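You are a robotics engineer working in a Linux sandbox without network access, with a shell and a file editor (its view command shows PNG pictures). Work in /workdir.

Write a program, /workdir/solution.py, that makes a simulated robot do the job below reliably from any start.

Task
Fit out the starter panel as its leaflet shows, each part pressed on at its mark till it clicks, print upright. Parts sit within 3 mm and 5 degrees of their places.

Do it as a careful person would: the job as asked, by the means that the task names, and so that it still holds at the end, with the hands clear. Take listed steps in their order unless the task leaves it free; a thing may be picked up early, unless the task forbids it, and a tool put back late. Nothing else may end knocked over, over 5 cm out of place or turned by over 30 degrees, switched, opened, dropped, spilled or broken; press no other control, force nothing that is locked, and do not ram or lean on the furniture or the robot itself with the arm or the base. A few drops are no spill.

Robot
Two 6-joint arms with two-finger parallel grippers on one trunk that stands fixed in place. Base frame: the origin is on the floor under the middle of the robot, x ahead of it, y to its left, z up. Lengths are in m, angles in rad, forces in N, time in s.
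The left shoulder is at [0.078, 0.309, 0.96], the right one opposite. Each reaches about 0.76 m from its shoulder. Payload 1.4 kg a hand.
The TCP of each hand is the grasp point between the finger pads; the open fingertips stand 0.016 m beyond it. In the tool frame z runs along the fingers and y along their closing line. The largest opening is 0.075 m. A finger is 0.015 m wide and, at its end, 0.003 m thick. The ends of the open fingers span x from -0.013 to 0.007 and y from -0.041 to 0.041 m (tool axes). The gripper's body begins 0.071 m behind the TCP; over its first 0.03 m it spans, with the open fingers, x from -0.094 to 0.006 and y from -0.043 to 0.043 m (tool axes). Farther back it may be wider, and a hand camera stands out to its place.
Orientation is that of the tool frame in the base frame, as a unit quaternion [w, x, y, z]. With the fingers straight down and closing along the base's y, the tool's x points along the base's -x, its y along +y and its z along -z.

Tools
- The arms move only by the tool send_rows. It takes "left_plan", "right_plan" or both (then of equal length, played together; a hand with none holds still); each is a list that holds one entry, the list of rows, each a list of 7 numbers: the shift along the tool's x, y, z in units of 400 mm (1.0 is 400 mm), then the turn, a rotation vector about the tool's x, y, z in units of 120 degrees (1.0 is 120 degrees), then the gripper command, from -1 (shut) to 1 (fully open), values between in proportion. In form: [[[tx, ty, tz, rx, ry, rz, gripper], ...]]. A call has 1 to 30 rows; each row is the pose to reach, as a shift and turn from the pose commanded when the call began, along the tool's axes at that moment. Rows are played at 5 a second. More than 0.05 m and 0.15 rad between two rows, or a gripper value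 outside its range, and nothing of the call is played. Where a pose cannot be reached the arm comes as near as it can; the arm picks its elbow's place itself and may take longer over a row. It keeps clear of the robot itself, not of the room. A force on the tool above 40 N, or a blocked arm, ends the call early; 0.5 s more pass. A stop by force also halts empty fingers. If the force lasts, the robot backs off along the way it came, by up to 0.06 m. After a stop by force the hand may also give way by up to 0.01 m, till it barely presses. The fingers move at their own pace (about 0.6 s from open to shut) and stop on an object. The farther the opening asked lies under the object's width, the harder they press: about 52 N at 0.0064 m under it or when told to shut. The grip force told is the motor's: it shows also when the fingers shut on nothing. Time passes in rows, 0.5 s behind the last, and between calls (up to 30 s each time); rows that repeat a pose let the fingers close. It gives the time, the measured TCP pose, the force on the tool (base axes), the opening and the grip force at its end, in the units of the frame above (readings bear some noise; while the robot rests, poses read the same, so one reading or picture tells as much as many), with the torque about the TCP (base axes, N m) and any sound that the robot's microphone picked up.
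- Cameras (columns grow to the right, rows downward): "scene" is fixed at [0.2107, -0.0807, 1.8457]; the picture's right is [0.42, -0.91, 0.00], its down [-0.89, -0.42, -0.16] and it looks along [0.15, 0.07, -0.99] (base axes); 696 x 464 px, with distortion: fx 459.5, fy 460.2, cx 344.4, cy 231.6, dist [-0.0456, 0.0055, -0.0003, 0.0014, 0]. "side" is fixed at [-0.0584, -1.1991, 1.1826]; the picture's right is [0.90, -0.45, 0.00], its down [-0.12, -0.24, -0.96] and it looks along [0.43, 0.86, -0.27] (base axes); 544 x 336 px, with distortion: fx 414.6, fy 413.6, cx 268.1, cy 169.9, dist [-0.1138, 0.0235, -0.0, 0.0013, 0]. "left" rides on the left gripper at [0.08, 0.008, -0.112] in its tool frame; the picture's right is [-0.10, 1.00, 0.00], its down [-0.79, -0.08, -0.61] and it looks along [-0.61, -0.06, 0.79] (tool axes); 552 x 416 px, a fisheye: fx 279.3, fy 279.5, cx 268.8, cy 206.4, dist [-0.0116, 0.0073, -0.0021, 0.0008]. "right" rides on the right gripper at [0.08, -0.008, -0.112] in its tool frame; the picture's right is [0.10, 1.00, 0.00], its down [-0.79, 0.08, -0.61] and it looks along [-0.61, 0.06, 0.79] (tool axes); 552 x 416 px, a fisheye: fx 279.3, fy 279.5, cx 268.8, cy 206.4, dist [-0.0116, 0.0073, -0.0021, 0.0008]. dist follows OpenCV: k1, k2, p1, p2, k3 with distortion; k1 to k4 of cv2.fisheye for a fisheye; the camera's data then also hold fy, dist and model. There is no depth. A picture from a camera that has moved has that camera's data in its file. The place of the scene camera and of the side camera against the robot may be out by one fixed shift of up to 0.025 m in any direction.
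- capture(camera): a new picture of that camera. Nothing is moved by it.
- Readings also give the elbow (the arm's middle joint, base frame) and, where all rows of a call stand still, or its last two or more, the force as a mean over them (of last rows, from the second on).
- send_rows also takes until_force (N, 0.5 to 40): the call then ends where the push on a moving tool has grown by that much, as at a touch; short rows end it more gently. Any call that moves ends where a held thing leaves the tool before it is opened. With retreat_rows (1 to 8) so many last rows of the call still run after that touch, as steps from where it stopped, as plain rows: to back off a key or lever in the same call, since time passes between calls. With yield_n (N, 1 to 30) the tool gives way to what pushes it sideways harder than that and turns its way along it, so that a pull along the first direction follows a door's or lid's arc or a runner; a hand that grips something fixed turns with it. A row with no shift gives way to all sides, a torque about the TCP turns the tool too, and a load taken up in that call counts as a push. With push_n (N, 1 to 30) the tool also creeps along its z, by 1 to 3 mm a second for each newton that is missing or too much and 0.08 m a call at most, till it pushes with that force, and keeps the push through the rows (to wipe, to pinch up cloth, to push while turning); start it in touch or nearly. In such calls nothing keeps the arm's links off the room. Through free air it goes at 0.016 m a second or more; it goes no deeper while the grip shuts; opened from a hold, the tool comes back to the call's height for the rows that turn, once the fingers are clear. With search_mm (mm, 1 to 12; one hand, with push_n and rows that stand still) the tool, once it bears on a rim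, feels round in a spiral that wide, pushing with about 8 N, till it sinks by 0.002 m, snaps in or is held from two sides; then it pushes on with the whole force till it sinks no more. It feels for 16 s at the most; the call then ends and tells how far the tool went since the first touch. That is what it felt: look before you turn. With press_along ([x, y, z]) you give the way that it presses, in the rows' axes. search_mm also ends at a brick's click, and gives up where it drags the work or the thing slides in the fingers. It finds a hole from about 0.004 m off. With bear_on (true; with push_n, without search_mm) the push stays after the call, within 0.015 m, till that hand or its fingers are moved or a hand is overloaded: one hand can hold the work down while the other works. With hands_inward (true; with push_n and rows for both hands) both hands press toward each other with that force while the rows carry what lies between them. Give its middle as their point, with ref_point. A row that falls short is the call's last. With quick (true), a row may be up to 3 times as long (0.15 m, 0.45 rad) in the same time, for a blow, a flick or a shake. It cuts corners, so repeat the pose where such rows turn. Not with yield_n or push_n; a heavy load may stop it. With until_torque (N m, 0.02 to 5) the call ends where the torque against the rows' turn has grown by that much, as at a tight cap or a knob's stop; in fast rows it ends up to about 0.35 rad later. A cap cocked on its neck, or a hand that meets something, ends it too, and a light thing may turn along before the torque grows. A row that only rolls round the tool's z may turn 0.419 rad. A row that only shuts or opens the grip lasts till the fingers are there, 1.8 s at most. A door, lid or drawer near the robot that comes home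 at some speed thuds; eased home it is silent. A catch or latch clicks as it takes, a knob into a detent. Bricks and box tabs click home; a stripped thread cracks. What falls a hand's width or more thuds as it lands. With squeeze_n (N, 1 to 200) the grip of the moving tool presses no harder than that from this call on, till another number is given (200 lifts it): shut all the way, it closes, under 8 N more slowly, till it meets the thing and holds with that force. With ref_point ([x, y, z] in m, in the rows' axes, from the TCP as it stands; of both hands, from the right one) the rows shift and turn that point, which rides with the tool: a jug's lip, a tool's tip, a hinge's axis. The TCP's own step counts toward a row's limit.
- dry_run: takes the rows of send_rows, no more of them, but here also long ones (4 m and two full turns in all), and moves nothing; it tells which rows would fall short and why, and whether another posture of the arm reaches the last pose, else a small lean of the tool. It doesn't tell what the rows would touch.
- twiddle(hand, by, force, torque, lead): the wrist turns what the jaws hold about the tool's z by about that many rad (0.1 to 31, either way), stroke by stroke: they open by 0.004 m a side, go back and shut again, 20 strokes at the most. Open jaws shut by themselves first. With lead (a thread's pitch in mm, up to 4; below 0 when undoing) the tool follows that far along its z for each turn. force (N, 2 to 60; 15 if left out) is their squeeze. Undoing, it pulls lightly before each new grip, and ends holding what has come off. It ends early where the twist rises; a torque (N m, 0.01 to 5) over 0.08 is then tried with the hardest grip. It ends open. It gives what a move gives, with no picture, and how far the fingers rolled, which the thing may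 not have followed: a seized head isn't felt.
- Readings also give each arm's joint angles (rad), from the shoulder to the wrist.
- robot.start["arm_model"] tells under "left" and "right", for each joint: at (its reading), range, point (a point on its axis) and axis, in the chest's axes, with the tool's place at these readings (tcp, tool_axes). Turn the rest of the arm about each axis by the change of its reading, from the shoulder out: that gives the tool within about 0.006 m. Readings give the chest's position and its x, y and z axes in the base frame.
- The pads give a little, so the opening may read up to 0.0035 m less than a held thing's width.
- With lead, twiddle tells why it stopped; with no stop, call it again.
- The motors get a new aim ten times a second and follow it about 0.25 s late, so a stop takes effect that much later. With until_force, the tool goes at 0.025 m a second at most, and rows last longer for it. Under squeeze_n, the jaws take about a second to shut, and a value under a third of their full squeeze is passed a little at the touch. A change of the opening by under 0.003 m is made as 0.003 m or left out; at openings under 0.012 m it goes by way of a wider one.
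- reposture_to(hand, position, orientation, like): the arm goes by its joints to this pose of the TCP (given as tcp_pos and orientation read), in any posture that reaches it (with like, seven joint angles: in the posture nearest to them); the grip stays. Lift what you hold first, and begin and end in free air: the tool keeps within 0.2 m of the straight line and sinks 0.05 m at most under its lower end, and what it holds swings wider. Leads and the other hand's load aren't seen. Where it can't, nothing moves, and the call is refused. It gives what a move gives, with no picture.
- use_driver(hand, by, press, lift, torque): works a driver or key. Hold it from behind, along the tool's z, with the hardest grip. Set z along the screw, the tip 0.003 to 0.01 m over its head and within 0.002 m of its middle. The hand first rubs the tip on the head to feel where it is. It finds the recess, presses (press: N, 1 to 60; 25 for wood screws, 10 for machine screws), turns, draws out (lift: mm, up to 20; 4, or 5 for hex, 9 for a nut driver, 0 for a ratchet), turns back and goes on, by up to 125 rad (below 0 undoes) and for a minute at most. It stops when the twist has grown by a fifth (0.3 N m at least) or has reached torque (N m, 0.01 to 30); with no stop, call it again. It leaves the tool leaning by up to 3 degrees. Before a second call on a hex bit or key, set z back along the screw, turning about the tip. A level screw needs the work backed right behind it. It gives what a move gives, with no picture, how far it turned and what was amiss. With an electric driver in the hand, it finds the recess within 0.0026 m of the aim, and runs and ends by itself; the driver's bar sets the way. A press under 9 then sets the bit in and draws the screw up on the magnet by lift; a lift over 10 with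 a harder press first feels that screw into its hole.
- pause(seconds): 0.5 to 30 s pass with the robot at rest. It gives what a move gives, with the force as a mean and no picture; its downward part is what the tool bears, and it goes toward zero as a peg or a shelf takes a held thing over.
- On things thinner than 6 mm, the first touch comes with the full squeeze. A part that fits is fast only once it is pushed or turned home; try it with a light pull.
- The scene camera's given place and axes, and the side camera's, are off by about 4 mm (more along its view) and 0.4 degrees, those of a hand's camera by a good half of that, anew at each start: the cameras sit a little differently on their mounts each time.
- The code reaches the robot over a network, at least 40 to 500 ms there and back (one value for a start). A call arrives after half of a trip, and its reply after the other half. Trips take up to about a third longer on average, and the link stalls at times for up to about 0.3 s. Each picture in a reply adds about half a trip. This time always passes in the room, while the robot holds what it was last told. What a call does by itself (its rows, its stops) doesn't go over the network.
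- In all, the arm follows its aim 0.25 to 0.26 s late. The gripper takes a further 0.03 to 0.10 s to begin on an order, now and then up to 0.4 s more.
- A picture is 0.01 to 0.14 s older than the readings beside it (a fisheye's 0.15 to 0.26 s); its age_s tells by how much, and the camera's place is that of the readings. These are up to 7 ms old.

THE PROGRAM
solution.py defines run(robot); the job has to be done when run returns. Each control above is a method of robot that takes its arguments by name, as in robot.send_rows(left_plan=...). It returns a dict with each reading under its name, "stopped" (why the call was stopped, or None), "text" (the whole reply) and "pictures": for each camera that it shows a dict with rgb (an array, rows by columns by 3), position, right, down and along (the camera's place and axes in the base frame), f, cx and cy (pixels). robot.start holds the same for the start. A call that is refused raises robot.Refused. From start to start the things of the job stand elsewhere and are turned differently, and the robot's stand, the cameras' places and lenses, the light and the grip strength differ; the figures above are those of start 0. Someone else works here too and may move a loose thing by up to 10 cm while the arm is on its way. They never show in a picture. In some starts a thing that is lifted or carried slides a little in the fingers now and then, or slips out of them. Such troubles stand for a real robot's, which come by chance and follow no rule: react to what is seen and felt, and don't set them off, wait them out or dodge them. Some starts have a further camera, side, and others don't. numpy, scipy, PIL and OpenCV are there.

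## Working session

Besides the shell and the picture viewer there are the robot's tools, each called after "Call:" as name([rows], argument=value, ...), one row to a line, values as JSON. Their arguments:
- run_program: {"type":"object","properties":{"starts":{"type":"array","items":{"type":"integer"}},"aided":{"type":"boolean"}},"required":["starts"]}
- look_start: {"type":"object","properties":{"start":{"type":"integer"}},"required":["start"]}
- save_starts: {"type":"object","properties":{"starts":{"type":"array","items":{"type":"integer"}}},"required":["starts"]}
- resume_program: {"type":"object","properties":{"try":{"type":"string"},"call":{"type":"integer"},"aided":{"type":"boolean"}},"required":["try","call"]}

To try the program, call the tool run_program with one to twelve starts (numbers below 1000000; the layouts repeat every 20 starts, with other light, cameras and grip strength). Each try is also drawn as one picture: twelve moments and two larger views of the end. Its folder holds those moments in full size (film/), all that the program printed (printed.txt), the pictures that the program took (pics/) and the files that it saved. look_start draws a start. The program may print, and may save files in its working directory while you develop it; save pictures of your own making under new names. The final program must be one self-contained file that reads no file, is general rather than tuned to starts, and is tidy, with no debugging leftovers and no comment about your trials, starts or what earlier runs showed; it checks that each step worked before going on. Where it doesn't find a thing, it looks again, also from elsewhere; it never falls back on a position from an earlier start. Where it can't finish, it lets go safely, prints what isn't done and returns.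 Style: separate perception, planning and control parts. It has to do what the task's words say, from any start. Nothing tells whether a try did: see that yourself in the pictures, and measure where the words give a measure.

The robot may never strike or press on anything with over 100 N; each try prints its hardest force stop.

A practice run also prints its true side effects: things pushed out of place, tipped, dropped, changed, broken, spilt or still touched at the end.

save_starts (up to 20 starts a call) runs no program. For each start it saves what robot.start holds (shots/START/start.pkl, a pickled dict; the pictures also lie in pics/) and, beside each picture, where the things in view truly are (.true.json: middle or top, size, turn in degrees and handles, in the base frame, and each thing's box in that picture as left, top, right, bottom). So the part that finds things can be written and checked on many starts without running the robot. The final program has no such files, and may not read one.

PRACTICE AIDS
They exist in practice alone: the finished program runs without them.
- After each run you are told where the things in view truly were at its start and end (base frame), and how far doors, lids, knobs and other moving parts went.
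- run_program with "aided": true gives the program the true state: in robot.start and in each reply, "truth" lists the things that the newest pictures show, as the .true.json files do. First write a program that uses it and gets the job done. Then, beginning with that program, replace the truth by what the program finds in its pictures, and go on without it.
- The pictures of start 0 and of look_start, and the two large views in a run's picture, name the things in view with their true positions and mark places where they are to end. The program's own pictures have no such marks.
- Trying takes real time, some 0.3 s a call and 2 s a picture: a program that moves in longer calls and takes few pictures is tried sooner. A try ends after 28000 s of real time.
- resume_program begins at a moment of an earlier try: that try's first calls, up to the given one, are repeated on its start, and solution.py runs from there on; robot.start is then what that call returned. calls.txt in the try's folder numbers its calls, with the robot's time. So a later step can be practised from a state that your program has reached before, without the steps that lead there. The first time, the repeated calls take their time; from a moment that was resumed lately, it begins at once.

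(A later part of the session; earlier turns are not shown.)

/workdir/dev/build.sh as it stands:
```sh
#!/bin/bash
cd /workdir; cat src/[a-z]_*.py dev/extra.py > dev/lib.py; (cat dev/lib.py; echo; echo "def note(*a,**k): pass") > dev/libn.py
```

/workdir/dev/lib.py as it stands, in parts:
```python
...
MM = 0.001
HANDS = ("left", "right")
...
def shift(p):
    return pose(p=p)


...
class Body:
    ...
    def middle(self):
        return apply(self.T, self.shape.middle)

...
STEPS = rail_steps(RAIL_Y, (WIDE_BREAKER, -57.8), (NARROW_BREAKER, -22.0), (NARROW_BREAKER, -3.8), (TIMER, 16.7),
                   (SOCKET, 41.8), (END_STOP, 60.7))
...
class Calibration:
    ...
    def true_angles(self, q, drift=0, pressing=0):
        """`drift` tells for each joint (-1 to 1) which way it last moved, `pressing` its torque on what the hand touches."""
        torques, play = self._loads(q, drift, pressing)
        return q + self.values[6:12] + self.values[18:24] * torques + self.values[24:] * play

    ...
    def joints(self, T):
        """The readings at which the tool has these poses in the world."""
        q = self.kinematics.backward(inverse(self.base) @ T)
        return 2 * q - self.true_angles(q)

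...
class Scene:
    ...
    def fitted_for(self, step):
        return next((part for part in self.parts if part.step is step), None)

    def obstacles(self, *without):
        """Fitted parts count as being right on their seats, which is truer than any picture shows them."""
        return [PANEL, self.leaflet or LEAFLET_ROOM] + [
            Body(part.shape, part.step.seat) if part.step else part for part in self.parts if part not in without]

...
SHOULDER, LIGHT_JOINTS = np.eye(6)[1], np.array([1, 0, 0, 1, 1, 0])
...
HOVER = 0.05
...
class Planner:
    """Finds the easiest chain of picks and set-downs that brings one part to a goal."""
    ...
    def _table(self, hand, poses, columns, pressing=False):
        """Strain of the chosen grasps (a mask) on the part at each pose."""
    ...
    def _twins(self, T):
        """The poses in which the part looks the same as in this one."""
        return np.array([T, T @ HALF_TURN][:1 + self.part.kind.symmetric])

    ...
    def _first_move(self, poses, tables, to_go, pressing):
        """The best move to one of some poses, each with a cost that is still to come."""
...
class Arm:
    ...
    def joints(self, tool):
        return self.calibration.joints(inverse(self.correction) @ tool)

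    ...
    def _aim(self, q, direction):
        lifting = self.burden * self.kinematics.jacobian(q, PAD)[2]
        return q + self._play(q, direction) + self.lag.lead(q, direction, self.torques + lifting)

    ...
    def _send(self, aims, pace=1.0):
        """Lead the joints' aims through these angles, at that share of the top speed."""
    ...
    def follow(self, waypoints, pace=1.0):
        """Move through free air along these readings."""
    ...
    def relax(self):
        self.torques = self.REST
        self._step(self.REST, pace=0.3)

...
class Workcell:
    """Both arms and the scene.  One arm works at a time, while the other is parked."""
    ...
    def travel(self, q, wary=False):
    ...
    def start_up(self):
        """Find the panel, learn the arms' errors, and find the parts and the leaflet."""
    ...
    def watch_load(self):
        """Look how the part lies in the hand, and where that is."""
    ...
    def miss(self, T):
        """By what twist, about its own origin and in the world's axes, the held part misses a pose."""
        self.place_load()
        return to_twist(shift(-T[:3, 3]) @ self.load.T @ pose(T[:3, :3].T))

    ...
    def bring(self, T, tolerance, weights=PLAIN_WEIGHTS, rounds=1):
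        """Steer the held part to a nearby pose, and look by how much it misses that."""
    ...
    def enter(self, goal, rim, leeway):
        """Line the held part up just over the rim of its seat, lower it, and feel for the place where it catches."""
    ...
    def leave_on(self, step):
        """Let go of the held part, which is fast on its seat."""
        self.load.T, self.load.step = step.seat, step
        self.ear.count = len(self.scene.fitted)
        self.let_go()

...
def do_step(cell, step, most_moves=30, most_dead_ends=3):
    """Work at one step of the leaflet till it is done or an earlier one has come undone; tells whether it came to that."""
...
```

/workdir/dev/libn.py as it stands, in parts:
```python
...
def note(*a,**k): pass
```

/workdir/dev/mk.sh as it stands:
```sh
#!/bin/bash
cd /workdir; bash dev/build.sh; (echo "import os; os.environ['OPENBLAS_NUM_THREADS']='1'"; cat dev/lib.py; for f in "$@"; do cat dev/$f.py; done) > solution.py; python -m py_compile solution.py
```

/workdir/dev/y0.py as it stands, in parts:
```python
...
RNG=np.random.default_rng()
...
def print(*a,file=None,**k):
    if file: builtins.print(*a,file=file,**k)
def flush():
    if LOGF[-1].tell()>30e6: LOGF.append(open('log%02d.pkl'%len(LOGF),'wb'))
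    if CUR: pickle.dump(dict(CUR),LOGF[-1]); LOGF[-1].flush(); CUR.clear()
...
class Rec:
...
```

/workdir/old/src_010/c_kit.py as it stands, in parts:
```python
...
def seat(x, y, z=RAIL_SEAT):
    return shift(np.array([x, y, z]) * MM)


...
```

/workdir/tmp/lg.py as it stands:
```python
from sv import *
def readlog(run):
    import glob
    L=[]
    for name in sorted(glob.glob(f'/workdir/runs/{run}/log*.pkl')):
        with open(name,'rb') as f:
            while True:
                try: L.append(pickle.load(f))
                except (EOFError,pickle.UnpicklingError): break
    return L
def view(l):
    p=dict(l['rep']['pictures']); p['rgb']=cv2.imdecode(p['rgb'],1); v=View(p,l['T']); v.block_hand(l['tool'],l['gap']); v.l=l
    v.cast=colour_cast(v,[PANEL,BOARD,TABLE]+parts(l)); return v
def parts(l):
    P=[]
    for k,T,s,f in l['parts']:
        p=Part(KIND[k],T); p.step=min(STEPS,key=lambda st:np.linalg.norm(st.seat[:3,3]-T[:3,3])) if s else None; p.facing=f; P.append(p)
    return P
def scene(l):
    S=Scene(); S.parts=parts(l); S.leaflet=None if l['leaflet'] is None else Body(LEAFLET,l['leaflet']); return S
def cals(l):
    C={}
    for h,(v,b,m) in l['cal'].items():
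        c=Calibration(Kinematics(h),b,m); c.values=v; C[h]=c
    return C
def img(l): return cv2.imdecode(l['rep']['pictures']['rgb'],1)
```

```bash
cd /workdir/tmp && python u5.py 022,025 | head -12; cat > ../dev/z3.py <<'E'

CAP_MIN=42; VAR={'e':.01,'arc':0}; WANT={}
def _press(self,point,force):
    jacobian=self.jacobian(point); start=self.centred; aims=[]; sink=np.zeros(6)
    if not self.torques.any() and VAR['e']:
        sink=SHOULDER*VAR['e']
        if VAR['arc']: sink=sink-np.linalg.pinv(jacobian[:2]*np.array([1,0,0,1,0,0]))@(jacobian[:2]@sink)*min(1,.008/VAR['e'])
        aims=[self._aim(start+sink,np.sign(sink))]*3
    before=self.calibration.true_angles(self.q,self.drift,self.torques)
    self.torques=force@jacobian[:3]
    give=self.calibration.true_angles(self.q,self.drift,self.torques)-before
    step=SHOULDER*(max(jacobian[2]@give,0)/-jacobian[2,1]+0.002)+sink
    self._send(aims+[self._aim(start+step,np.sign(step))]*2,.3)
    note(nudge=(self.hand,start,start+step,self.aim,self.centred))
_strain=Planner.strain
def strain2(self,hand,tools,widths,pressing=False,grace=0.0,degrees=0):
    s=_strain(self,hand,tools,widths,pressing,grace,degrees)
    if pressing and not grace: s[(hand!=WANT['hand'])|(tools[:,0,2]<WANT['lo'])|(tools[:,0,2]>WANT['hi'])]=np.inf
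    return s
Planner.strain=strain2
_press_on=Workcell.press_on
def press_on2(self,step,seat):
    arm,part=self.arm,self.load
    over=shift(10*MM*X+HOVER*Z)@seat
    self.travel(arm.calibration.joints(over@self.hold.grasp))
    V=[(0,0),(.005,0),(.01,0),(.016,0),(.005,1),(.01,1),(.016,1)]
    for k in RNG.permutation(7):
        VAR['e'],VAR['arc']=V[k]
        self.watch_load()
        goal=seat
        self.bring(shift(4*MM*X+(step.rim+8*MM)*Z)@goal,3*MM)
        self.enter(goal,step.rim,.4*MM)
        m0=self.miss(goal); n0=N[0]
        _press(arm,self.foot,np.r_[np.clip(-1500*m0[:2],-2,2),-11])
        m1=self.miss(goal); n1=N[0]
        arm.relax()
        note('TRIAL',V[k],m0*1000,m1*1000,self.clicks,trial=dict(v=V[k],m0=m0,m1=m1,n0=n0,n1=n1,click=self.clicks,hand=arm.hand,tool=arm.tool,q=arm.q,step=[s is step for s in STEPS].index(True)))
        if self.clicks>0:
            return self.leave_on(step)
        arm.follow([arm.joints(shift(6*MM*X+25*MM*Z)@seat@self.hold.grasp)],0.35)
    _press_on(self,step,seat)
Workcell.press_on=press_on2
def run(robot):
    import traceback
    CUR.update(n=0,kind='start',rep={k:v for k,v in robot.start.items() if k!='pictures'}); res=''
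    try:
        cell=Workcell(Rec(robot)); cell.start_up(); S=cell.scene
        for _ in range(9):
            opts=[]
            for _ in range(6):
                h,lo,hi=[('right',-.55,-.3),('right',-.55,-.3),('right',-.75,-.55),('right',-.75,-.55),('left',.3,.65),('left',-.55,-.2),('right',.2,.55)][RNG.integers(7)]
                WANT.update(hand=h,lo=lo,hi=hi)
                for i in RNG.permutation(14):
                    st=STEPS[i]
                    if S.fitted_for(st) or S.fitted_for(STEPS[i+1]): continue
                    for p in S.loose:
                        if p.kind is st.kind and p.print_known:
                            P=Planner(cell.calibrations,S.obstacles(p),p); g=P._twins(st.seat); ends={x:P._table(x,g,True,True) for x in HANDS}
                            if ends[h].min()<16: opts.append((P._first_move(g,ends,np.zeros(len(g)),True).cost-ends[h].min()>9,(p.middle[0]>0)!=(h=='right'),RNG.random(),i))
                if opts: break
            step=STEPS[min(opts)[-1]]; SB[0]=3
            try: res+='.' if do_step(cell,step,6,0) else 'F'
            except Skip: res+='S'
    except Cap: note('CAP'); res+=' cap'
    except Exception: note(traceback.format_exc()); res+=' exc'
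    finally: flush(); note('END calls',N[0]); builtins.print(res,N[0],'calls %.0f min'%((time.time()-T0)/60))
E
cd .. && bash dev/mk.sh y0 z3
```

```text
attempt 0 200 / 243
attempt 1 28 / 40
attempt 2 5 / 11
attempt 3 2 / 6
attempt 4 0 / 4
(-1, -0.65) [('L', 0, 0), ('R', 3, 12)]
(-0.65, -0.45) [('L', 0, 0), ('R', 5, 13)]
(-0.45, -0.25) [('L', 0, 0), ('R', 22, 35)]
(-0.25, -0.08) [('L', 1, 1), ('R', 16, 17)]
(-0.08, 0.08) [('L', 70, 74), ('R', 11, 11)]
(0.08, 0.3) [('L', 34, 34), ('R', 2, 2)]
(0.3, 1) [('L', 3, 3), ('R', 0, 0)]
```

```bash
cd /workdir && sed -i "s/('left',.3,.65),('left',-.55,-.2),('right',.2,.55)/('left',.2,.45),('left',-.1,.1),('right',-.2,.1)/" dev/z3.py && bash dev/mk.sh y0 z3
```

```text
(no output)
```

Call:
run_program(starts=[61,62,64,66,67,69,70,72,76,83,85,120], aided=true)

```text
start 61: the program ran to its end; ended at 1447 s after 783 calls; force stops 0; side effects: sp main is still touched; picture: runs/026_start61/film.png
truly, at the start (base frame, m): wide breaker middle [0.513, 0.182, 0.755], turned 32.0 degrees; narrow breaker middle [0.458, 0.275, 0.766], turned -90.0 degrees; narrow breaker middle [0.338, 0.275, 0.766], turned -90.0 degrees; blue timer middle [0.395, 0.335, 0.738], turned 90.0 degrees; relay socket middle [0.231, 0.028, 0.744], turned 179.0 degrees; end stop middle [0.232, -0.217, 0.734], turned 29.0 degrees; rail contactor middle [0.338, 0.135, 0.768], turned -90.0 degrees; overload relay middle [0.473, -0.23, 0.765], turned -90.0 degrees; grey terminal middle [0.226, -0.137, 0.735], turned 0.0 degrees; grey terminal middle [0.229, -0.049, 0.735], turned 21.0 degrees; grey terminal middle [0.343, -0.202, 0.735], turned -71.0 degrees; blue terminal middle [0.357, -0.435, 0.732], turned -90.0 degrees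; green terminal middle [0.254, -0.391, 0.735], turned 116.0 degrees; end stop middle [0.298, -0.315, 0.745], turned -90.0 degrees; orange relay middle [0.511, -0.463, 0.73], turned 65.0 degrees; black contact block middle [0.519, -0.325, 0.745], turned 157.0 degrees
truly, at the end (base frame, m): wide breaker middle [0.464, 0.005, 0.781], turned -88.0 degrees; narrow breaker middle [0.466, -0.049, 0.774], turned -88.0 degrees; narrow breaker middle [0.338, 0.275, 0.766], turned -90.0 degrees; blue timer middle [0.395, 0.336, 0.738], turned 90.0 degrees; relay socket middle [0.231, 0.028, 0.744], turned 179.0 degrees; end stop middle [0.325, -0.131, 0.753], turned -88.0 degrees; rail contactor middle [0.338, 0.135, 0.768], turned -90.0 degrees; overload relay middle [0.322, -0.042, 0.773], turned -88.0 degrees; grey terminal middle [0.226, -0.136, 0.735], turned -4.0 degrees; grey terminal middle [0.229, -0.049, 0.735], turned 22.0 degrees; grey terminal middle [0.343, -0.202, 0.735], turned -96.0 degrees; blue terminal middle [0.324, -0.107, 0.758], turned -88.0 degrees; green terminal middle [0.254, -0.391, 0.735], turned 141.0 degrees; end stop middle [0.468, -0.115, 0.753], turned 91.0 degrees; orange relay middle [0.511, -0.463, 0.73], turned 65.0 degrees; black contact block middle [0.519, -0.325, 0.745], turned 157.0 degrees
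..... cap 783 calls 42 min

start 62: the program ran to its end; ended at 1453 s after 756 calls; force stops 0; side effects: sp main is still touched; picture: runs/026_start62/film.png
truly, at the start (base frame, m): wide breaker middle [0.552, 0.113, 0.752], turned 0.0 degrees; narrow breaker middle [0.458, 0.275, 0.766], turned -90.0 degrees; narrow breaker middle [0.338, 0.275, 0.766], turned -90.0 degrees; blue timer middle [0.458, 0.218, 0.764], turned -90.0 degrees; relay socket middle [0.338, 0.212, 0.744], turned -90.0 degrees; end stop middle [0.243, -0.357, 0.734], turned 106.0 degrees; rail contactor middle [0.338, 0.135, 0.768], turned -90.0 degrees; overload relay middle [0.473, -0.23, 0.765], turned -90.0 degrees; grey terminal middle [0.383, -0.215, 0.75], turned -90.0 degrees; grey terminal middle [0.383, -0.315, 0.75], turned -90.0 degrees; grey terminal middle [0.298, -0.215, 0.75], turned -90.0 degrees; blue terminal middle [0.383, -0.365, 0.75], turned -90.0 degrees; green terminal middle [0.26, -0.267, 0.735], turned -65.0 degrees; end stop middle [0.222, -0.158, 0.734], turned 176.0 degrees; orange relay middle [0.469, -0.422, 0.739], turned -93.0 degrees; black contact block middle [0.392, -0.455, 0.736], turned -77.0 degrees
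truly, at the end (base frame, m): wide breaker middle [0.467, 0.008, 0.786], turned -90.0 degrees; narrow breaker middle [0.465, -0.046, 0.774], turned -89.0 degrees; narrow breaker middle [0.433, 0.145, 0.766], turned -140.0 degrees; blue timer middle [0.458, 0.218, 0.764], turned -90.0 degrees; relay socket middle [0.338, 0.212, 0.744], turned -90.0 degrees; end stop middle [0.243, -0.357, 0.734], turned 109.0 degrees; rail contactor middle [0.338, 0.135, 0.768], turned -90.0 degrees; overload relay middle [0.321, -0.033, 0.773], turned -90.0 degrees; grey terminal middle [0.383, -0.215, 0.75], turned -90.0 degrees; grey terminal middle [0.383, -0.315, 0.75], turned -90.0 degrees; grey terminal middle [0.321, -0.076, 0.758], turned 90.0 degrees; blue terminal middle [0.383, -0.365, 0.75], turned -90.0 degrees; green terminal middle [0.26, -0.267, 0.735], turned -82.0 degrees; end stop middle [0.222, -0.158, 0.734], turned 177.0 degrees; orange relay middle [0.469, -0.422, 0.739], turned -93.0 degrees; black contact block middle [0.392, -0.455, 0.736], turned -77.0 degrees
... cap 756 calls 42 min

start 64: the program ran to its end; ended at 1282 s after 819 calls; force stops 0; side effects: sp grey0 is still touched; picture: runs/026_start64/film.png
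truly, at the start (base frame, m): wide breaker middle [0.458, 0.19, 0.766], turned -90.0 degrees; narrow breaker middle [0.458, 0.325, 0.766], turned -90.0 degrees; narrow breaker middle [0.338, 0.325, 0.766], turned -90.0 degrees; blue timer middle [0.436, 0.4, 0.736], turned 90.0 degrees; relay socket middle [0.323, 0.408, 0.733], turned -83.0 degrees; end stop middle [0.253, -0.22, 0.734], turned -81.0 degrees; rail contactor middle [0.338, 0.185, 0.768], turned -90.0 degrees; overload relay middle [0.473, -0.18, 0.765], turned -90.0 degrees; grey terminal middle [0.383, -0.165, 0.75], turned -90.0 degrees; grey terminal middle [0.383, -0.265, 0.75], turned -90.0 degrees; grey terminal middle [0.231, -0.172, 0.735], turned 147.0 degrees; blue terminal middle [0.286, -0.375, 0.734], turned -90.0 degrees; green terminal middle [0.319, -0.159, 0.735], turned -66.0 degrees; end stop middle [0.243, -0.269, 0.734], turned -117.0 degrees; orange relay middle [0.485, -0.407, 0.73], turned -62.0 degrees; black contact block middle [0.473, -0.258, 0.745], turned -90.0 degrees
truly, at the end (base frame, m): wide breaker middle [0.466, 0.059, 0.774], turned -90.0 degrees; narrow breaker middle [0.458, 0.325, 0.766], turned -90.0 degrees; narrow breaker middle [0.338, 0.325, 0.766], turned -90.0 degrees; blue timer middle [0.436, 0.402, 0.736], turned 90.0 degrees; relay socket middle [0.323, 0.408, 0.733], turned -83.0 degrees; end stop middle [0.253, -0.22, 0.734], turned -81.0 degrees; rail contactor middle [0.338, 0.185, 0.768], turned -90.0 degrees; overload relay middle [0.473, -0.18, 0.765], turned -90.0 degrees; grey terminal middle [0.322, -0.018, 0.774], turned 90.0 degrees; grey terminal middle [0.322, -0.041, 0.759], turned -89.0 degrees; grey terminal middle [0.232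, -0.171, 0.735], turned 152.0 degrees; blue terminal middle [0.286, -0.38, 0.732], turned -90.0 degrees; green terminal middle [0.319, -0.159, 0.735], turned -67.0 degrees; end stop middle [0.243, -0.269, 0.734], turned -116.0 degrees; orange relay middle [0.485, -0.407, 0.73], turned -62.0 degrees; black contact block middle [0.473, -0.258, 0.745], turned -90.0 degrees
.. cap 819 calls 42 min

start 66: the program ran to its end; ended at 1269 s after 723 calls; force stops 0; side effects: none; picture: runs/026_start66/film.png
truly, at the start (base frame, m): wide breaker middle [0.583, 0.254, 0.755], turned 0.0 degrees; narrow breaker middle [0.508, 0.375, 0.766], turned -90.0 degrees; narrow breaker middle [0.388, 0.375, 0.766], turned -90.0 degrees; blue timer middle [0.459, 0.459, 0.735], turned 82.0 degrees; relay socket middle [0.388, 0.312, 0.744], turned -90.0 degrees; end stop middle [0.348, -0.165, 0.745], turned -90.0 degrees; rail contactor middle [0.388, 0.235, 0.768], turned -90.0 degrees; overload relay middle [0.523, -0.13, 0.765], turned -90.0 degrees; grey terminal middle [0.433, -0.115, 0.75], turned -90.0 degrees; grey terminal middle [0.433, -0.215, 0.75], turned -90.0 degrees; grey terminal middle [0.282, -0.142, 0.735], turned -136.0 degrees; blue terminal middle [0.283, -0.277, 0.735], turned -16.0 degrees; green terminal middle [0.433, -0.165, 0.75], turned -90.0 degrees; end stop middle [0.348, -0.215, 0.745], turned -90.0 degrees; orange relay middle [0.44, -0.329, 0.737], turned -90.0 degrees; black contact block middle [0.518, -0.372, 0.736], turned -158.0 degrees
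truly, at the end (base frame, m): wide breaker middle [0.586, 0.253, 0.754], turned 0.0 degrees; narrow breaker middle [0.508, 0.375, 0.766], turned -90.0 degrees; narrow breaker middle [0.388, 0.375, 0.766], turned -90.0 degrees; blue timer middle [0.459, 0.46, 0.735], turned 82.0 degrees; relay socket middle [0.388, 0.312, 0.744], turned -90.0 degrees; end stop middle [0.342, -0.193, 0.734], turned -174.0 degrees; rail contactor middle [0.331, -0.027, 0.768], turned -91.0 degrees; overload relay middle [0.454, -0.37, 0.756], turned -128.0 degrees; grey terminal middle [0.404, -0.209, 0.763], turned -125.0 degrees; grey terminal middle [0.419, -0.186, 0.762], turned -123.0 degrees; grey terminal middle [0.282, -0.143, 0.735], turned -88.0 degrees; blue terminal middle [0.283, -0.277, 0.735], turned -32.0 degrees; green terminal middle [0.389, -0.23, 0.764], turned -124.0 degrees; end stop middle [0.51, -0.308, 0.754], turned -124.0 degrees; orange relay middle [0.405, -0.389, 0.73], turned -35.0 degrees; black contact block middle [0.509, -0.403, 0.736], turned -139.0 degrees
....SSSSS 723 calls 33 min

start 67: the program ran to its end; ended at 1521 s after 858 calls; force stops 0; side effects: sp breaker1 is still touched; picture: runs/026_start67/film.png
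truly, at the start (base frame, m): wide breaker middle [0.557, 0.389, 0.752], turned 0.0 degrees; narrow breaker middle [0.458, 0.425, 0.766], turned -90.0 degrees; narrow breaker middle [0.338, 0.425, 0.766], turned -90.0 degrees; blue timer middle [0.414, 0.5, 0.736], turned 90.0 degrees; relay socket middle [0.338, 0.362, 0.744], turned -90.0 degrees; end stop middle [0.285, -0.047, 0.734], turned 174.0 degrees; rail contactor middle [0.338, 0.285, 0.768], turned -90.0 degrees; overload relay middle [0.505, -0.084, 0.751], turned -43.0 degrees; grey terminal middle [0.235, 0.134, 0.735], turned -7.0 degrees; grey terminal middle [0.265, -0.227, 0.735], turned 15.0 degrees; grey terminal middle [0.236, -0.061, 0.735], turned 26.0 degrees; blue terminal middle [0.341, -0.288, 0.732], turned -90.0 degrees; green terminal middle [0.401, -0.063, 0.735], turned -120.0 degrees; end stop middle [0.219, 0.06, 0.734], turned -174.0 degrees; orange relay middle [0.418, -0.295, 0.73], turned -44.0 degrees; black contact block middle [0.473, -0.158, 0.745], turned -90.0 degrees
truly, at the end (base frame, m): wide breaker middle [0.558, 0.389, 0.752], turned 0.0 degrees; narrow breaker middle [0.464, 0.121, 0.775], turned -89.0 degrees; narrow breaker middle [0.465, 0.102, 0.786], turned -89.0 degrees; blue timer middle [0.414, 0.502, 0.736], turned 90.0 degrees; relay socket middle [0.338, 0.362, 0.744], turned -90.0 degrees; end stop middle [0.285, -0.047, 0.734], turned 174.0 degrees; rail contactor middle [0.338, 0.285, 0.768], turned -90.0 degrees; overload relay middle [0.32, 0.112, 0.773], turned -90.0 degrees; grey terminal middle [0.321, 0.059, 0.758], turned -89.0 degrees; grey terminal middle [0.265, -0.227, 0.735], turned 15.0 degrees; grey terminal middle [0.235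, -0.061, 0.735], turned 27.0 degrees; blue terminal middle [0.341, -0.29, 0.731], turned -90.0 degrees; green terminal middle [0.4, -0.063, 0.735], turned -130.0 degrees; end stop middle [0.219, 0.06, 0.734], turned -174.0 degrees; orange relay middle [0.418, -0.295, 0.73], turned -44.0 degrees; black contact block middle [0.473, -0.158, 0.745], turned -90.0 degrees
..S. cap 858 calls 42 min

start 69: the program ran to its end; ended at 1349 s after 840 calls; force stops 0; side effects: sp blue is still touched; picture: runs/026_start69/film.png
truly, at the start (base frame, m): wide breaker middle [0.522, 0.168, 0.755], turned 18.0 degrees; narrow breaker middle [0.458, 0.325, 0.766], turned -90.0 degrees; narrow breaker middle [0.338, 0.325, 0.766], turned -90.0 degrees; blue timer middle [0.5, 0.391, 0.737], turned 90.0 degrees; relay socket middle [0.283, 0.402, 0.733], turned 161.0 degrees; end stop middle [0.227, -0.018, 0.734], turned 30.0 degrees; rail contactor middle [0.338, 0.185, 0.768], turned -90.0 degrees; overload relay middle [0.473, -0.397, 0.748], turned -90.0 degrees; grey terminal middle [0.383, -0.165, 0.75], turned -90.0 degrees; grey terminal middle [0.31, -0.38, 0.733], turned -90.0 degrees; grey terminal middle [0.244, -0.146, 0.735], turned -57.0 degrees; blue terminal middle [0.235, -0.274, 0.735], turned -23.0 degrees; green terminal middle [0.319, -0.146, 0.735], turned -66.0 degrees; end stop middle [0.247, -0.195, 0.734], turned -66.0 degrees; orange relay middle [0.493, -0.229, 0.739], turned -109.0 degrees; black contact block middle [0.394, -0.38, 0.743], turned 66.0 degrees
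truly, at the end (base frame, m): wide breaker middle [0.522, 0.168, 0.755], turned 17.0 degrees; narrow breaker middle [0.465, 0.005, 0.774], turned -90.0 degrees; narrow breaker middle [0.338, 0.325, 0.766], turned -90.0 degrees; blue timer middle [0.5, 0.392, 0.737], turned 90.0 degrees; relay socket middle [0.283, 0.402, 0.733], turned 161.0 degrees; end stop middle [0.227, -0.018, 0.734], turned 29.0 degrees; rail contactor middle [0.321, 0.062, 0.776], turned -90.0 degrees; overload relay middle [0.473, -0.4, 0.748], turned -90.0 degrees; grey terminal middle [0.321, -0.04, 0.758], turned -89.0 degrees; grey terminal middle [0.31, -0.384, 0.732], turned -90.0 degrees; grey terminal middle [0.375, -0.241, 0.735], turned 7.0 degrees; blue terminal middle [0.305, -0.271, 0.785], turned -4.0 degrees; green terminal middle [0.319, -0.145, 0.735], turned -68.0 degrees; end stop middle [0.321, -0.075, 0.753], turned -90.0 degrees; orange relay middle [0.493, -0.229, 0.739], turned -109.0 degrees; black contact block middle [0.394, -0.382, 0.742], turned 70.0 degrees
.... cap 840 calls 42 min

start 70: the program ran to its end; ended at 1450 s after 954 calls; force stops 0; side effects: sp contactor is still touched; picture: runs/026_start70/film.png
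truly, at the start (base frame, m): wide breaker middle [0.596, 0.143, 0.753], turned 0.0 degrees; narrow breaker middle [0.508, 0.275, 0.766], turned -90.0 degrees; narrow breaker middle [0.388, 0.275, 0.766], turned -90.0 degrees; blue timer middle [0.505, 0.332, 0.738], turned 90.0 degrees; relay socket middle [0.393, 0.351, 0.733], turned -115.0 degrees; end stop middle [0.319, -0.392, 0.734], turned 32.0 degrees; rail contactor middle [0.388, 0.135, 0.768], turned -90.0 degrees; overload relay middle [0.523, -0.23, 0.765], turned -90.0 degrees; grey terminal middle [0.433, -0.215, 0.75], turned -90.0 degrees; grey terminal middle [0.433, -0.315, 0.75], turned -90.0 degrees; grey terminal middle [0.304, -0.204, 0.735], turned 17.0 degrees; blue terminal middle [0.418, -0.434, 0.732], turned -90.0 degrees; green terminal middle [0.284, -0.006, 0.735], turned 117.0 degrees; end stop middle [0.29, -0.325, 0.734], turned -160.0 degrees; orange relay middle [0.531, -0.456, 0.73], turned -177.0 degrees; black contact block middle [0.561, -0.371, 0.745], turned -38.0 degrees
truly, at the end (base frame, m): wide breaker middle [0.599, 0.142, 0.752], turned 0.0 degrees; narrow breaker middle [0.508, 0.275, 0.766], turned -90.0 degrees; narrow breaker middle [0.515, -0.058, 0.774], turned -84.0 degrees; blue timer middle [0.505, 0.334, 0.738], turned 90.0 degrees; relay socket middle [0.393, 0.351, 0.733], turned -115.0 degrees; end stop middle [0.319, -0.392, 0.734], turned 30.0 degrees; rail contactor middle [0.369, -0.024, 0.795], turned -83.0 degrees; overload relay middle [0.523, -0.23, 0.765], turned -90.0 degrees; grey terminal middle [0.378, -0.119, 0.758], turned -83.0 degrees; grey terminal middle [0.374, -0.089, 0.759], turned -83.0 degrees; grey terminal middle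 [0.38, -0.35, 0.75], turned 107.0 degrees; blue terminal middle [0.417, -0.437, 0.731], turned -90.0 degrees; green terminal middle [0.28, -0.008, 0.735], turned 116.0 degrees; end stop middle [0.29, -0.325, 0.734], turned -158.0 degrees; orange relay middle [0.531, -0.456, 0.73], turned -177.0 degrees; black contact block middle [0.561, -0.371, 0.745], turned -38.0 degrees
..SS. cap 954 calls 42 min

start 72: the program ran to its end; ended at 1462 s after 829 calls; force stops 0; side effects: sp main is still touched; picture: runs/026_start72/film.png
truly, at the start (base frame, m): wide breaker middle [0.557, 0.25, 0.752], turned -17.0 degrees; narrow breaker middle [0.458, 0.325, 0.766], turned -90.0 degrees; narrow breaker middle [0.338, 0.325, 0.766], turned -90.0 degrees; blue timer middle [0.458, 0.268, 0.764], turned -90.0 degrees; relay socket middle [0.338, 0.262, 0.744], turned -90.0 degrees; end stop middle [0.243, -0.33, 0.734], turned 142.0 degrees; rail contactor middle [0.338, 0.185, 0.768], turned -90.0 degrees; overload relay middle [0.516, -0.335, 0.751], turned 13.0 degrees; grey terminal middle [0.383, -0.165, 0.75], turned -90.0 degrees; grey terminal middle [0.383, -0.265, 0.75], turned -90.0 degrees; grey terminal middle [0.275, -0.238, 0.735], turned 10.0 degrees; blue terminal middle [0.383, -0.315, 0.75], turned -90.0 degrees; green terminal middle [0.383, -0.215, 0.75], turned -90.0 degrees; end stop middle [0.276, -0.132, 0.734], turned -88.0 degrees; orange relay middle [0.433, -0.4, 0.73], turned -170.0 degrees; black contact block middle [0.508, -0.231, 0.745], turned -50.0 degrees
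truly, at the end (base frame, m): wide breaker middle [0.348, 0.208, 0.774], turned -30.0 degrees; narrow breaker middle [0.466, 0.003, 0.775], turned -90.0 degrees; narrow breaker middle [0.338, 0.325, 0.766], turned -90.0 degrees; blue timer middle [0.458, 0.269, 0.764], turned -90.0 degrees; relay socket middle [0.466, -0.041, 0.752], turned -89.0 degrees; end stop middle [0.243, -0.33, 0.734], turned 144.0 degrees; rail contactor middle [0.321, 0.061, 0.776], turned -90.0 degrees; overload relay middle [0.516, -0.334, 0.751], turned 12.0 degrees; grey terminal middle [0.383, -0.165, 0.75], turned -90.0 degrees; grey terminal middle [0.322, -0.027, 0.758], turned -89.0 degrees; grey terminal middle [0.275, -0.238, 0.735], turned 7.0 degrees; blue terminal middle [0.383, -0.315, 0.75], turned -90.0 degrees; green terminal middle [0.322, -0.063, 0.758], turned -91.0 degrees; end stop middle [0.276, -0.132, 0.734], turned -89.0 degrees; orange relay middle [0.433, -0.4, 0.73], turned -170.0 degrees; black contact block middle [0.508, -0.23, 0.745], turned -50.0 degrees
..... cap 829 calls 42 min

start 76: the program ran to its end; ended at 1564 s after 841 calls; force stops 0; side effects: sp blue is still touched; picture: runs/026_start76/film.png
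truly, at the start (base frame, m): wide breaker middle [0.638, 0.187, 0.754], turned 0.0 degrees; narrow breaker middle [0.558, 0.325, 0.766], turned -90.0 degrees; narrow breaker middle [0.438, 0.325, 0.766], turned -90.0 degrees; blue timer middle [0.504, 0.383, 0.738], turned 90.0 degrees; relay socket middle [0.41, 0.404, 0.733], turned -78.0 degrees; end stop middle [0.398, -0.215, 0.745], turned -90.0 degrees; rail contactor middle [0.438, 0.185, 0.768], turned -90.0 degrees; overload relay middle [0.61, -0.229, 0.751], turned 9.0 degrees; grey terminal middle [0.398, -0.379, 0.733], turned -90.0 degrees; grey terminal middle [0.349, -0.307, 0.735], turned -39.0 degrees; grey terminal middle [0.341, -0.149, 0.735], turned 65.0 degrees; blue terminal middle [0.346, -0.234, 0.735], turned -173.0 degrees; green terminal middle [0.334, -0.098, 0.735], turned 4.0 degrees; end stop middle [0.48, -0.143, 0.734], turned 62.0 degrees; orange relay middle [0.604, -0.31, 0.739], turned 58.0 degrees; black contact block middle [0.523, -0.412, 0.736], turned -90.0 degrees
truly, at the end (base frame, m): wide breaker middle [0.641, 0.187, 0.753], turned 0.0 degrees; narrow breaker middle [0.558, 0.325, 0.766], turned -90.0 degrees; narrow breaker middle [0.552, 0.001, 0.774], turned -88.0 degrees; blue timer middle [0.503, 0.385, 0.738], turned 90.0 degrees; relay socket middle [0.41, 0.404, 0.733], turned -78.0 degrees; end stop middle [0.555, -0.08, 0.753], turned -87.0 degrees; rail contactor middle [0.438, 0.185, 0.768], turned -90.0 degrees; overload relay middle [0.609, -0.229, 0.751], turned 7.0 degrees; grey terminal middle [0.41, -0.063, 0.758], turned 91.0 degrees; grey terminal middle [0.409, -0.04, 0.759], turned 92.0 degrees; grey terminal middle [0.341, -0.153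, 0.735], turned 60.0 degrees; blue terminal middle [0.455, -0.249, 0.76], turned 152.0 degrees; green terminal middle [0.333, -0.098, 0.735], turned 2.0 degrees; end stop middle [0.411, -0.101, 0.754], turned -88.0 degrees; orange relay middle [0.603, -0.31, 0.739], turned 58.0 degrees; black contact block middle [0.523, -0.412, 0.736], turned -90.0 degrees
..... cap 841 calls 42 min

start 83: the program ran to its end; ended at 1566 s after 774 calls; force stops 2, the hardest at 40 N; side effects: sp breaker0 is still touched; picture: runs/026_start83/film.png
truly, at the start (base frame, m): wide breaker middle [0.553, 0.403, 0.752], turned 8.0 degrees; narrow breaker middle [0.458, 0.425, 0.766], turned -90.0 degrees; narrow breaker middle [0.338, 0.425, 0.766], turned -90.0 degrees; blue timer middle [0.454, 0.473, 0.74], turned 89.0 degrees; relay socket middle [0.338, 0.362, 0.744], turned -90.0 degrees; end stop middle [0.241, -0.233, 0.734], turned -145.0 degrees; rail contactor middle [0.338, 0.285, 0.768], turned -90.0 degrees; overload relay middle [0.473, -0.08, 0.765], turned -90.0 degrees; grey terminal middle [0.243, 0.005, 0.735], turned 20.0 degrees; grey terminal middle [0.37, -0.065, 0.735], turned -46.0 degrees; grey terminal middle [0.298, -0.065, 0.75], turned -90.0 degrees; blue terminal middle [0.315, -0.28, 0.733], turned -90.0 degrees; green terminal middle [0.226, 0.094, 0.735], turned 128.0 degrees; end stop middle [0.254, -0.168, 0.734], turned -87.0 degrees; orange relay middle [0.48, -0.167, 0.739], turned 165.0 degrees; black contact block middle [0.501, -0.291, 0.741], turned -45.0 degrees
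truly, at the end (base frame, m): wide breaker middle [0.554, 0.403, 0.752], turned 6.0 degrees; narrow breaker middle [0.453, 0.324, 0.813], turned -20.0 degrees; narrow breaker middle [0.363, -0.165, 0.766], turned 0.0 degrees; blue timer middle [0.453, 0.477, 0.739], turned 90.0 degrees; relay socket middle [0.338, 0.362, 0.744], turned -90.0 degrees; end stop middle [0.321, 0.018, 0.754], turned -88.0 degrees; rail contactor middle [0.338, 0.285, 0.768], turned -90.0 degrees; overload relay middle [0.321, 0.115, 0.773], turned -90.0 degrees; grey terminal middle [0.243, 0.005, 0.735], turned 19.0 degrees; grey terminal middle [0.369, -0.065, 0.735], turned -55.0 degrees; grey terminal middle [0.321, 0.062, 0.758], turned -90.0 degrees; blue terminal middle [0.321, 0.047, 0.758], turned -89.0 degrees; green terminal middle [0.225, 0.094, 0.735], turned 142.0 degrees; end stop middle [0.465, 0.038, 0.753], turned -89.0 degrees; orange relay middle [0.48, -0.167, 0.739], turned 167.0 degrees; black contact block middle [0.501, -0.292, 0.741], turned -45.0 degrees
..... cap 774 calls 42 min

start 85: the program ran to its end; ended at 1504 s after 807 calls; force stops 0; side effects: sp breaker1 is still touched; picture: runs/026_start85/film.png
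truly, at the start (base frame, m): wide breaker middle [0.608, 0.35, 0.752], turned 0.0 degrees; narrow breaker middle [0.508, 0.375, 0.766], turned -90.0 degrees; narrow breaker middle [0.388, 0.375, 0.766], turned -90.0 degrees; blue timer middle [0.432, 0.453, 0.736], turned 66.0 degrees; relay socket middle [0.388, 0.312, 0.744], turned -90.0 degrees; end stop middle [0.348, -0.165, 0.745], turned -90.0 degrees; rail contactor middle [0.388, 0.235, 0.768], turned -90.0 degrees; overload relay middle [0.563, -0.152, 0.751], turned -4.0 degrees; grey terminal middle [0.296, -0.103, 0.735], turned 32.0 degrees; grey terminal middle [0.407, -0.083, 0.735], turned 57.0 degrees; grey terminal middle [0.272, -0.166, 0.735], turned -165.0 degrees; blue terminal middle [0.367, -0.329, 0.733], turned -90.0 degrees; green terminal middle [0.292, -0.282, 0.735], turned -87.0 degrees; end stop middle [0.432, -0.213, 0.734], turned -101.0 degrees; orange relay middle [0.564, -0.28, 0.739], turned -179.0 degrees; black contact block middle [0.466, -0.334, 0.742], turned 162.0 degrees
truly, at the end (base frame, m): wide breaker middle [0.61, 0.35, 0.751], turned 0.0 degrees; narrow breaker middle [0.516, 0.072, 0.774], turned -90.0 degrees; narrow breaker middle [0.515, 0.048, 0.79], turned -88.0 degrees; blue timer middle [0.433, 0.454, 0.736], turned 67.0 degrees; relay socket middle [0.388, 0.312, 0.744], turned -90.0 degrees; end stop middle [0.371, -0.028, 0.754], turned -91.0 degrees; rail contactor middle [0.371, 0.112, 0.776], turned -90.0 degrees; overload relay middle [0.563, -0.152, 0.751], turned -6.0 degrees; grey terminal middle [0.296, -0.103, 0.735], turned 29.0 degrees; grey terminal middle [0.406, -0.083, 0.735], turned 54.0 degrees; grey terminal middle [0.371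, 0.023, 0.758], turned -90.0 degrees; blue terminal middle [0.371, -0.002, 0.759], turned -90.0 degrees; green terminal middle [0.292, -0.283, 0.735], turned -88.0 degrees; end stop middle [0.432, -0.213, 0.734], turned -101.0 degrees; orange relay middle [0.564, -0.28, 0.739], turned -177.0 degrees; black contact block middle [0.466, -0.336, 0.742], turned 164.0 degrees
..S... cap 807 calls 42 min

start 120: the program ran to its end; ended at 1763 s after 958 calls; force stops 0; side effects: sp contactor is still touched; picture: runs/026_start120/film.png
truly, at the start (base frame, m): wide breaker middle [0.648, 0.147, 0.752], turned 0.0 degrees; narrow breaker middle [0.558, 0.275, 0.766], turned -90.0 degrees; narrow breaker middle [0.438, 0.275, 0.766], turned -90.0 degrees; blue timer middle [0.558, 0.218, 0.764], turned -90.0 degrees; relay socket middle [0.417, 0.317, 0.744], turned 99.0 degrees; end stop middle [0.441, -0.429, 0.732], turned -90.0 degrees; rail contactor middle [0.438, 0.135, 0.768], turned -90.0 degrees; overload relay middle [0.573, -0.23, 0.765], turned -90.0 degrees; grey terminal middle [0.325, -0.218, 0.735], turned 109.0 degrees; grey terminal middle [0.492, -0.205, 0.735], turned 113.0 degrees; grey terminal middle [0.414, -0.208, 0.735], turned 19.0 degrees; blue terminal middle [0.355, -0.363, 0.735], turned 0.0 degrees; green terminal middle [0.347, -0.292, 0.735], turned 0.0 degrees; end stop middle [0.398, -0.315, 0.745], turned -90.0 degrees; orange relay middle [0.611, -0.31, 0.739], turned -18.0 degrees; black contact block middle [0.523, -0.463, 0.736], turned -7.0 degrees
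truly, at the end (base frame, m): wide breaker middle [0.65, 0.147, 0.752], turned 0.0 degrees; narrow breaker middle [0.558, 0.275, 0.766], turned -90.0 degrees; narrow breaker middle [0.438, 0.275, 0.766], turned -90.0 degrees; blue timer middle [0.558, 0.218, 0.764], turned -90.0 degrees; relay socket middle [0.417, 0.317, 0.744], turned 99.0 degrees; end stop middle [0.417, -0.458, 0.725], turned -19.0 degrees; rail contactor middle [0.475, -0.415, 0.863], turned 66.0 degrees; overload relay middle [0.477, -0.41, 0.751], turned 115.0 degrees; grey terminal middle [0.325, -0.219, 0.735], turned 84.0 degrees; grey terminal middle [0.499, -0.328, 0.735], turned 59.0 degrees; grey terminal middle [0.417, -0.28, 0.735], turned 164.0 degrees; blue terminal middle [0.355, -0.363, 0.735], turned -13.0 degrees; green terminal middle [0.347, -0.292, 0.735], turned -13.0 degrees; end stop middle [0.348, -0.461, 0.744], turned 157.0 degrees; orange relay middle [0.615, -0.326, 0.739], turned -7.0 degrees; black contact block middle [0.523, -0.463, 0.736], turned -7.0 degrees
SFFSFS cap 958 calls 42 min
```

```bash
cd /workdir/runs && for r in 66 70 76 120 67 85 83; do echo == $r; grep -n "SETBACK\|RELOC\|ADRIFT\|BLAME\|Trace\|pop" 026_start$r/out.txt | sed 's/ \+/ /g' | awk '{ if (length($0)>200) print substr($0,1,8) "..." substr($0,length($0)-150); else print }' | head -14; done
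```

```text
== 66
92: SETBACK the right arm fell short: stopped in row 6 (right hand): the held thing left the tool; the commanded pose is now the measured one
171:f12.6 12.4 12.4 12.3 12.2 SETBACK something is in the way of the right hand
188:f12.0 12.1 12.2 12.1 12.0 SETBACK something is in the way of the right hand
205:f13.7 13.8 13.7 13.8 13.7 SETBACK something is in the way of the right hand
206:f49.5 f2.4 RELOCATE [102.8 113.1 0. 0. 0. 10.5] 2.7755575615628914e-14
207: RELOCATE [102.8 113.1 0. 0. 0. 10.5] 16.854785735835417
209:f3.2 f2.1 2.2 #636 m0.16 e0.0f2.3 #642 m0.12 e0.0 SETBACK the panel isn't where it was
210:f2.2 f1.6 RELOCATE [ 6. -0.1 0. 0. 0. -10.5] 8.326672684688674e-14
211: RELOCATE [ 6. -0.1 0. 0. 0. -10.5] 8.886119947416683e-14
213:f5.5 #648 m0.02 e0.0 SETBACK the panel isn't where it was
214:f1.2 f1.6 RELOCATE [ 0. 0. 0. 0. 0. 10.5] 3.925231146709438e-14
215: RELOCATE [ 0. 0. 0. 0. 0. 10.5] 2.7755575615628914e-14
217:f4.6 #653 m0.07 e0.0 SETBACK the panel isn't where it was
218:f1.0 f2.6 RELOCATE [ -2. 0. 0. 0. 0. -10.5] 8.777083671441753e-14
== 70
47:f13.0 13.2 13.3 13.3 13.3 SETBACK something is in the way of the right hand
64:f13.9 14.1 14.3 14.1 14.0 SETBACK something is in the way of the right hand
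88:f13.0 13.3 13.3 13.2 13.2 SETBACK something is in the way of the right hand
111:f13.1 13.4 13.3 13.4 13.3 SETBACK something is in the way of the right hand
127:f13.4 13.6 13.8 13.8 13.7 SETBACK something is in the way of the right hand
152:f14.0 15.5 SETBACK something is in the way of the right hand
172: !! 543 {'heard': 'pop'} None
187: !! 575 {'heard': 'pop'} None
192: SETBACK the grey terminal can't be lined up with its seat
198: SETBACK the grey terminal isn't where it was
199:f1.3 f2.6 RELOCATE [-14. -1. 0. 0. 0. -78.5] 0.6953185657546833
200: RELOCATE [-14. -1. 0. 0. 0. -78.5] 23.086717375393512
203: SETBACK the grey terminal isn't where it was
220:f14.1 14.4 14.2 14.3 14.4 SETBACK something is in the way of the right hand
== 76
68:f12.4 12.6 12.6 12.4 12.4 SETBACK something is in the way of the right hand
92:f12.1 12.3 12.4 12.1 12.0 SETBACK something is in the way of the right hand
194:f12.3 12.6 12.5 12.4 12.4 SETBACK something is in the way of the right hand
280:f11.7 12.3 12.2 12.1 12.1 SETBACK something is in the way of the right hand
287: SETBACK the grey terminal near the blue terminal isn't where it was
288:f2.3 f1.7 RELOCATE [-17.7 10.3 0. 0. 0. -15.7] 0.9890219596881274
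289: RELOCATE [-17.7 10.3 0. 0. 0. -15.7] 18.783535254922718
309:f13.9 14.0 14.0 14.0 13.8 SETBACK something is in the way of the right hand
== 120
21:f11.5 11.3 11.3 11.2 11.2 SETBACK something is in the way of the right hand
23:f3.3 f7.8 8.1 8.3 8.5 8.4 f0.6 #153 m0.14 e0.0 SETBACK the panel isn't where it was
24:f0.6 f1.4 RELOCATE [-138. -36.4 0. 0. 0. 68.1] 5.721958498152797e-14
25: RELOCATE [-138. -36.4 0. 0. 0. 68.1] 3.671587466278965
29:f1.2 SETBACK the grey terminal isn't where it was
30:f1.4 f2.7 RELOCATE [-2. -0. 0. 0. 0. 10.5] 1.3985787785349405e-14
31: RELOCATE [-2. -0. 0. 0. 0. 10.5] 15.471235602253982
69: SETBACK the overload relay can't be lined up with its seat
74: SETBACK the overload relay didn't stay as it was set down
77: SETBACK the overload relay isn't where it was
92:f2.0 SETBACK the end stop isn't where it was
111:f2.2 SETBACK the fingers didn't shut on the grey terminal as they should
121: SETBACK the grey terminal isn't where it was
130: SETBACK the grey terminal can't be taken that way after all
== 67
126:f12.0 12.5 12.4 12.4 12.3 SETBACK something is in the way of the left hand
137: SETBACK the left arm fell short: stopped in row 6 (left hand): the held thing left the tool; the commanded pose is now the measured one
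154:f11.9 12.7 12.6 12.3 12.5 SETBACK something is in the way of the left hand
171:f11.9 12.0 12.0 12.1 12.1 SETBACK something is in the way of the left hand
214:f12.3 12.8 12.9 12.9 12.7 SETBACK something is in the way of the left hand
230:f11.9 12.1 12.2 12.1 12.1 SETBACK something is in the way of the left hand
266:3.9 17.3 SETBACK something is in the way of the right hand
== 85
71:f12.3 12.4 12.4 12.4 12.3 SETBACK something is in the way of the right hand
100:f12.5 12.6 12.3 12.0 12.0 SETBACK something is in the way of the right hand
116:f12.3 12.3 12.1 12.1 12.1 SETBACK something is in the way of the right hand
155: SETBACK the grey terminal can't be lined up with its seat
159:f6.5 6.7 6.7 6.9 6.9 f1.1 SETBACK something is in the way of the right hand
169: SETBACK the blue terminal doesn't show in the hand as it was taken
211:f12.5 13.2 13.0 13.1 12.5 SETBACK something is in the way of the left hand
220: SETBACK the left arm fell short: stopped in row 7 (left hand): the held thing left the tool; the commanded pose is now the measured one
230: SETBACK the left arm fell short: stopped in row 7 (left hand): the held thing left the tool; the commanded pose is now the measured one
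== 83
52: SETBACK the right arm fell short: stopped in row 11 (right hand): the force on the tool passed its limit at 40 N (the readings are from after the stop); the commanded pose is now the measured one
110: SETBACK the right arm fell short: stopped in row 11 (right hand): the force on the tool passed its limit at 40 N (the readings are from after the stop); the commanded pose is now the measured one
197:f19.3 14.6 13.3 10.8 10.2 SETBACK something is in the way of the right hand
246:f12.6 13.0 12.5 12.4 12.4 SETBACK something is in the way of the left hand
262:f11.9 12.2 12.4 11.8 11.8 SETBACK something is in the way of the left hand
263: !! 725 {'heard': 'pop'} None
280:f11.8 11.8 11.8 11.7 11.7 SETBACK something is in the way of the left hand
281: BLAME
```

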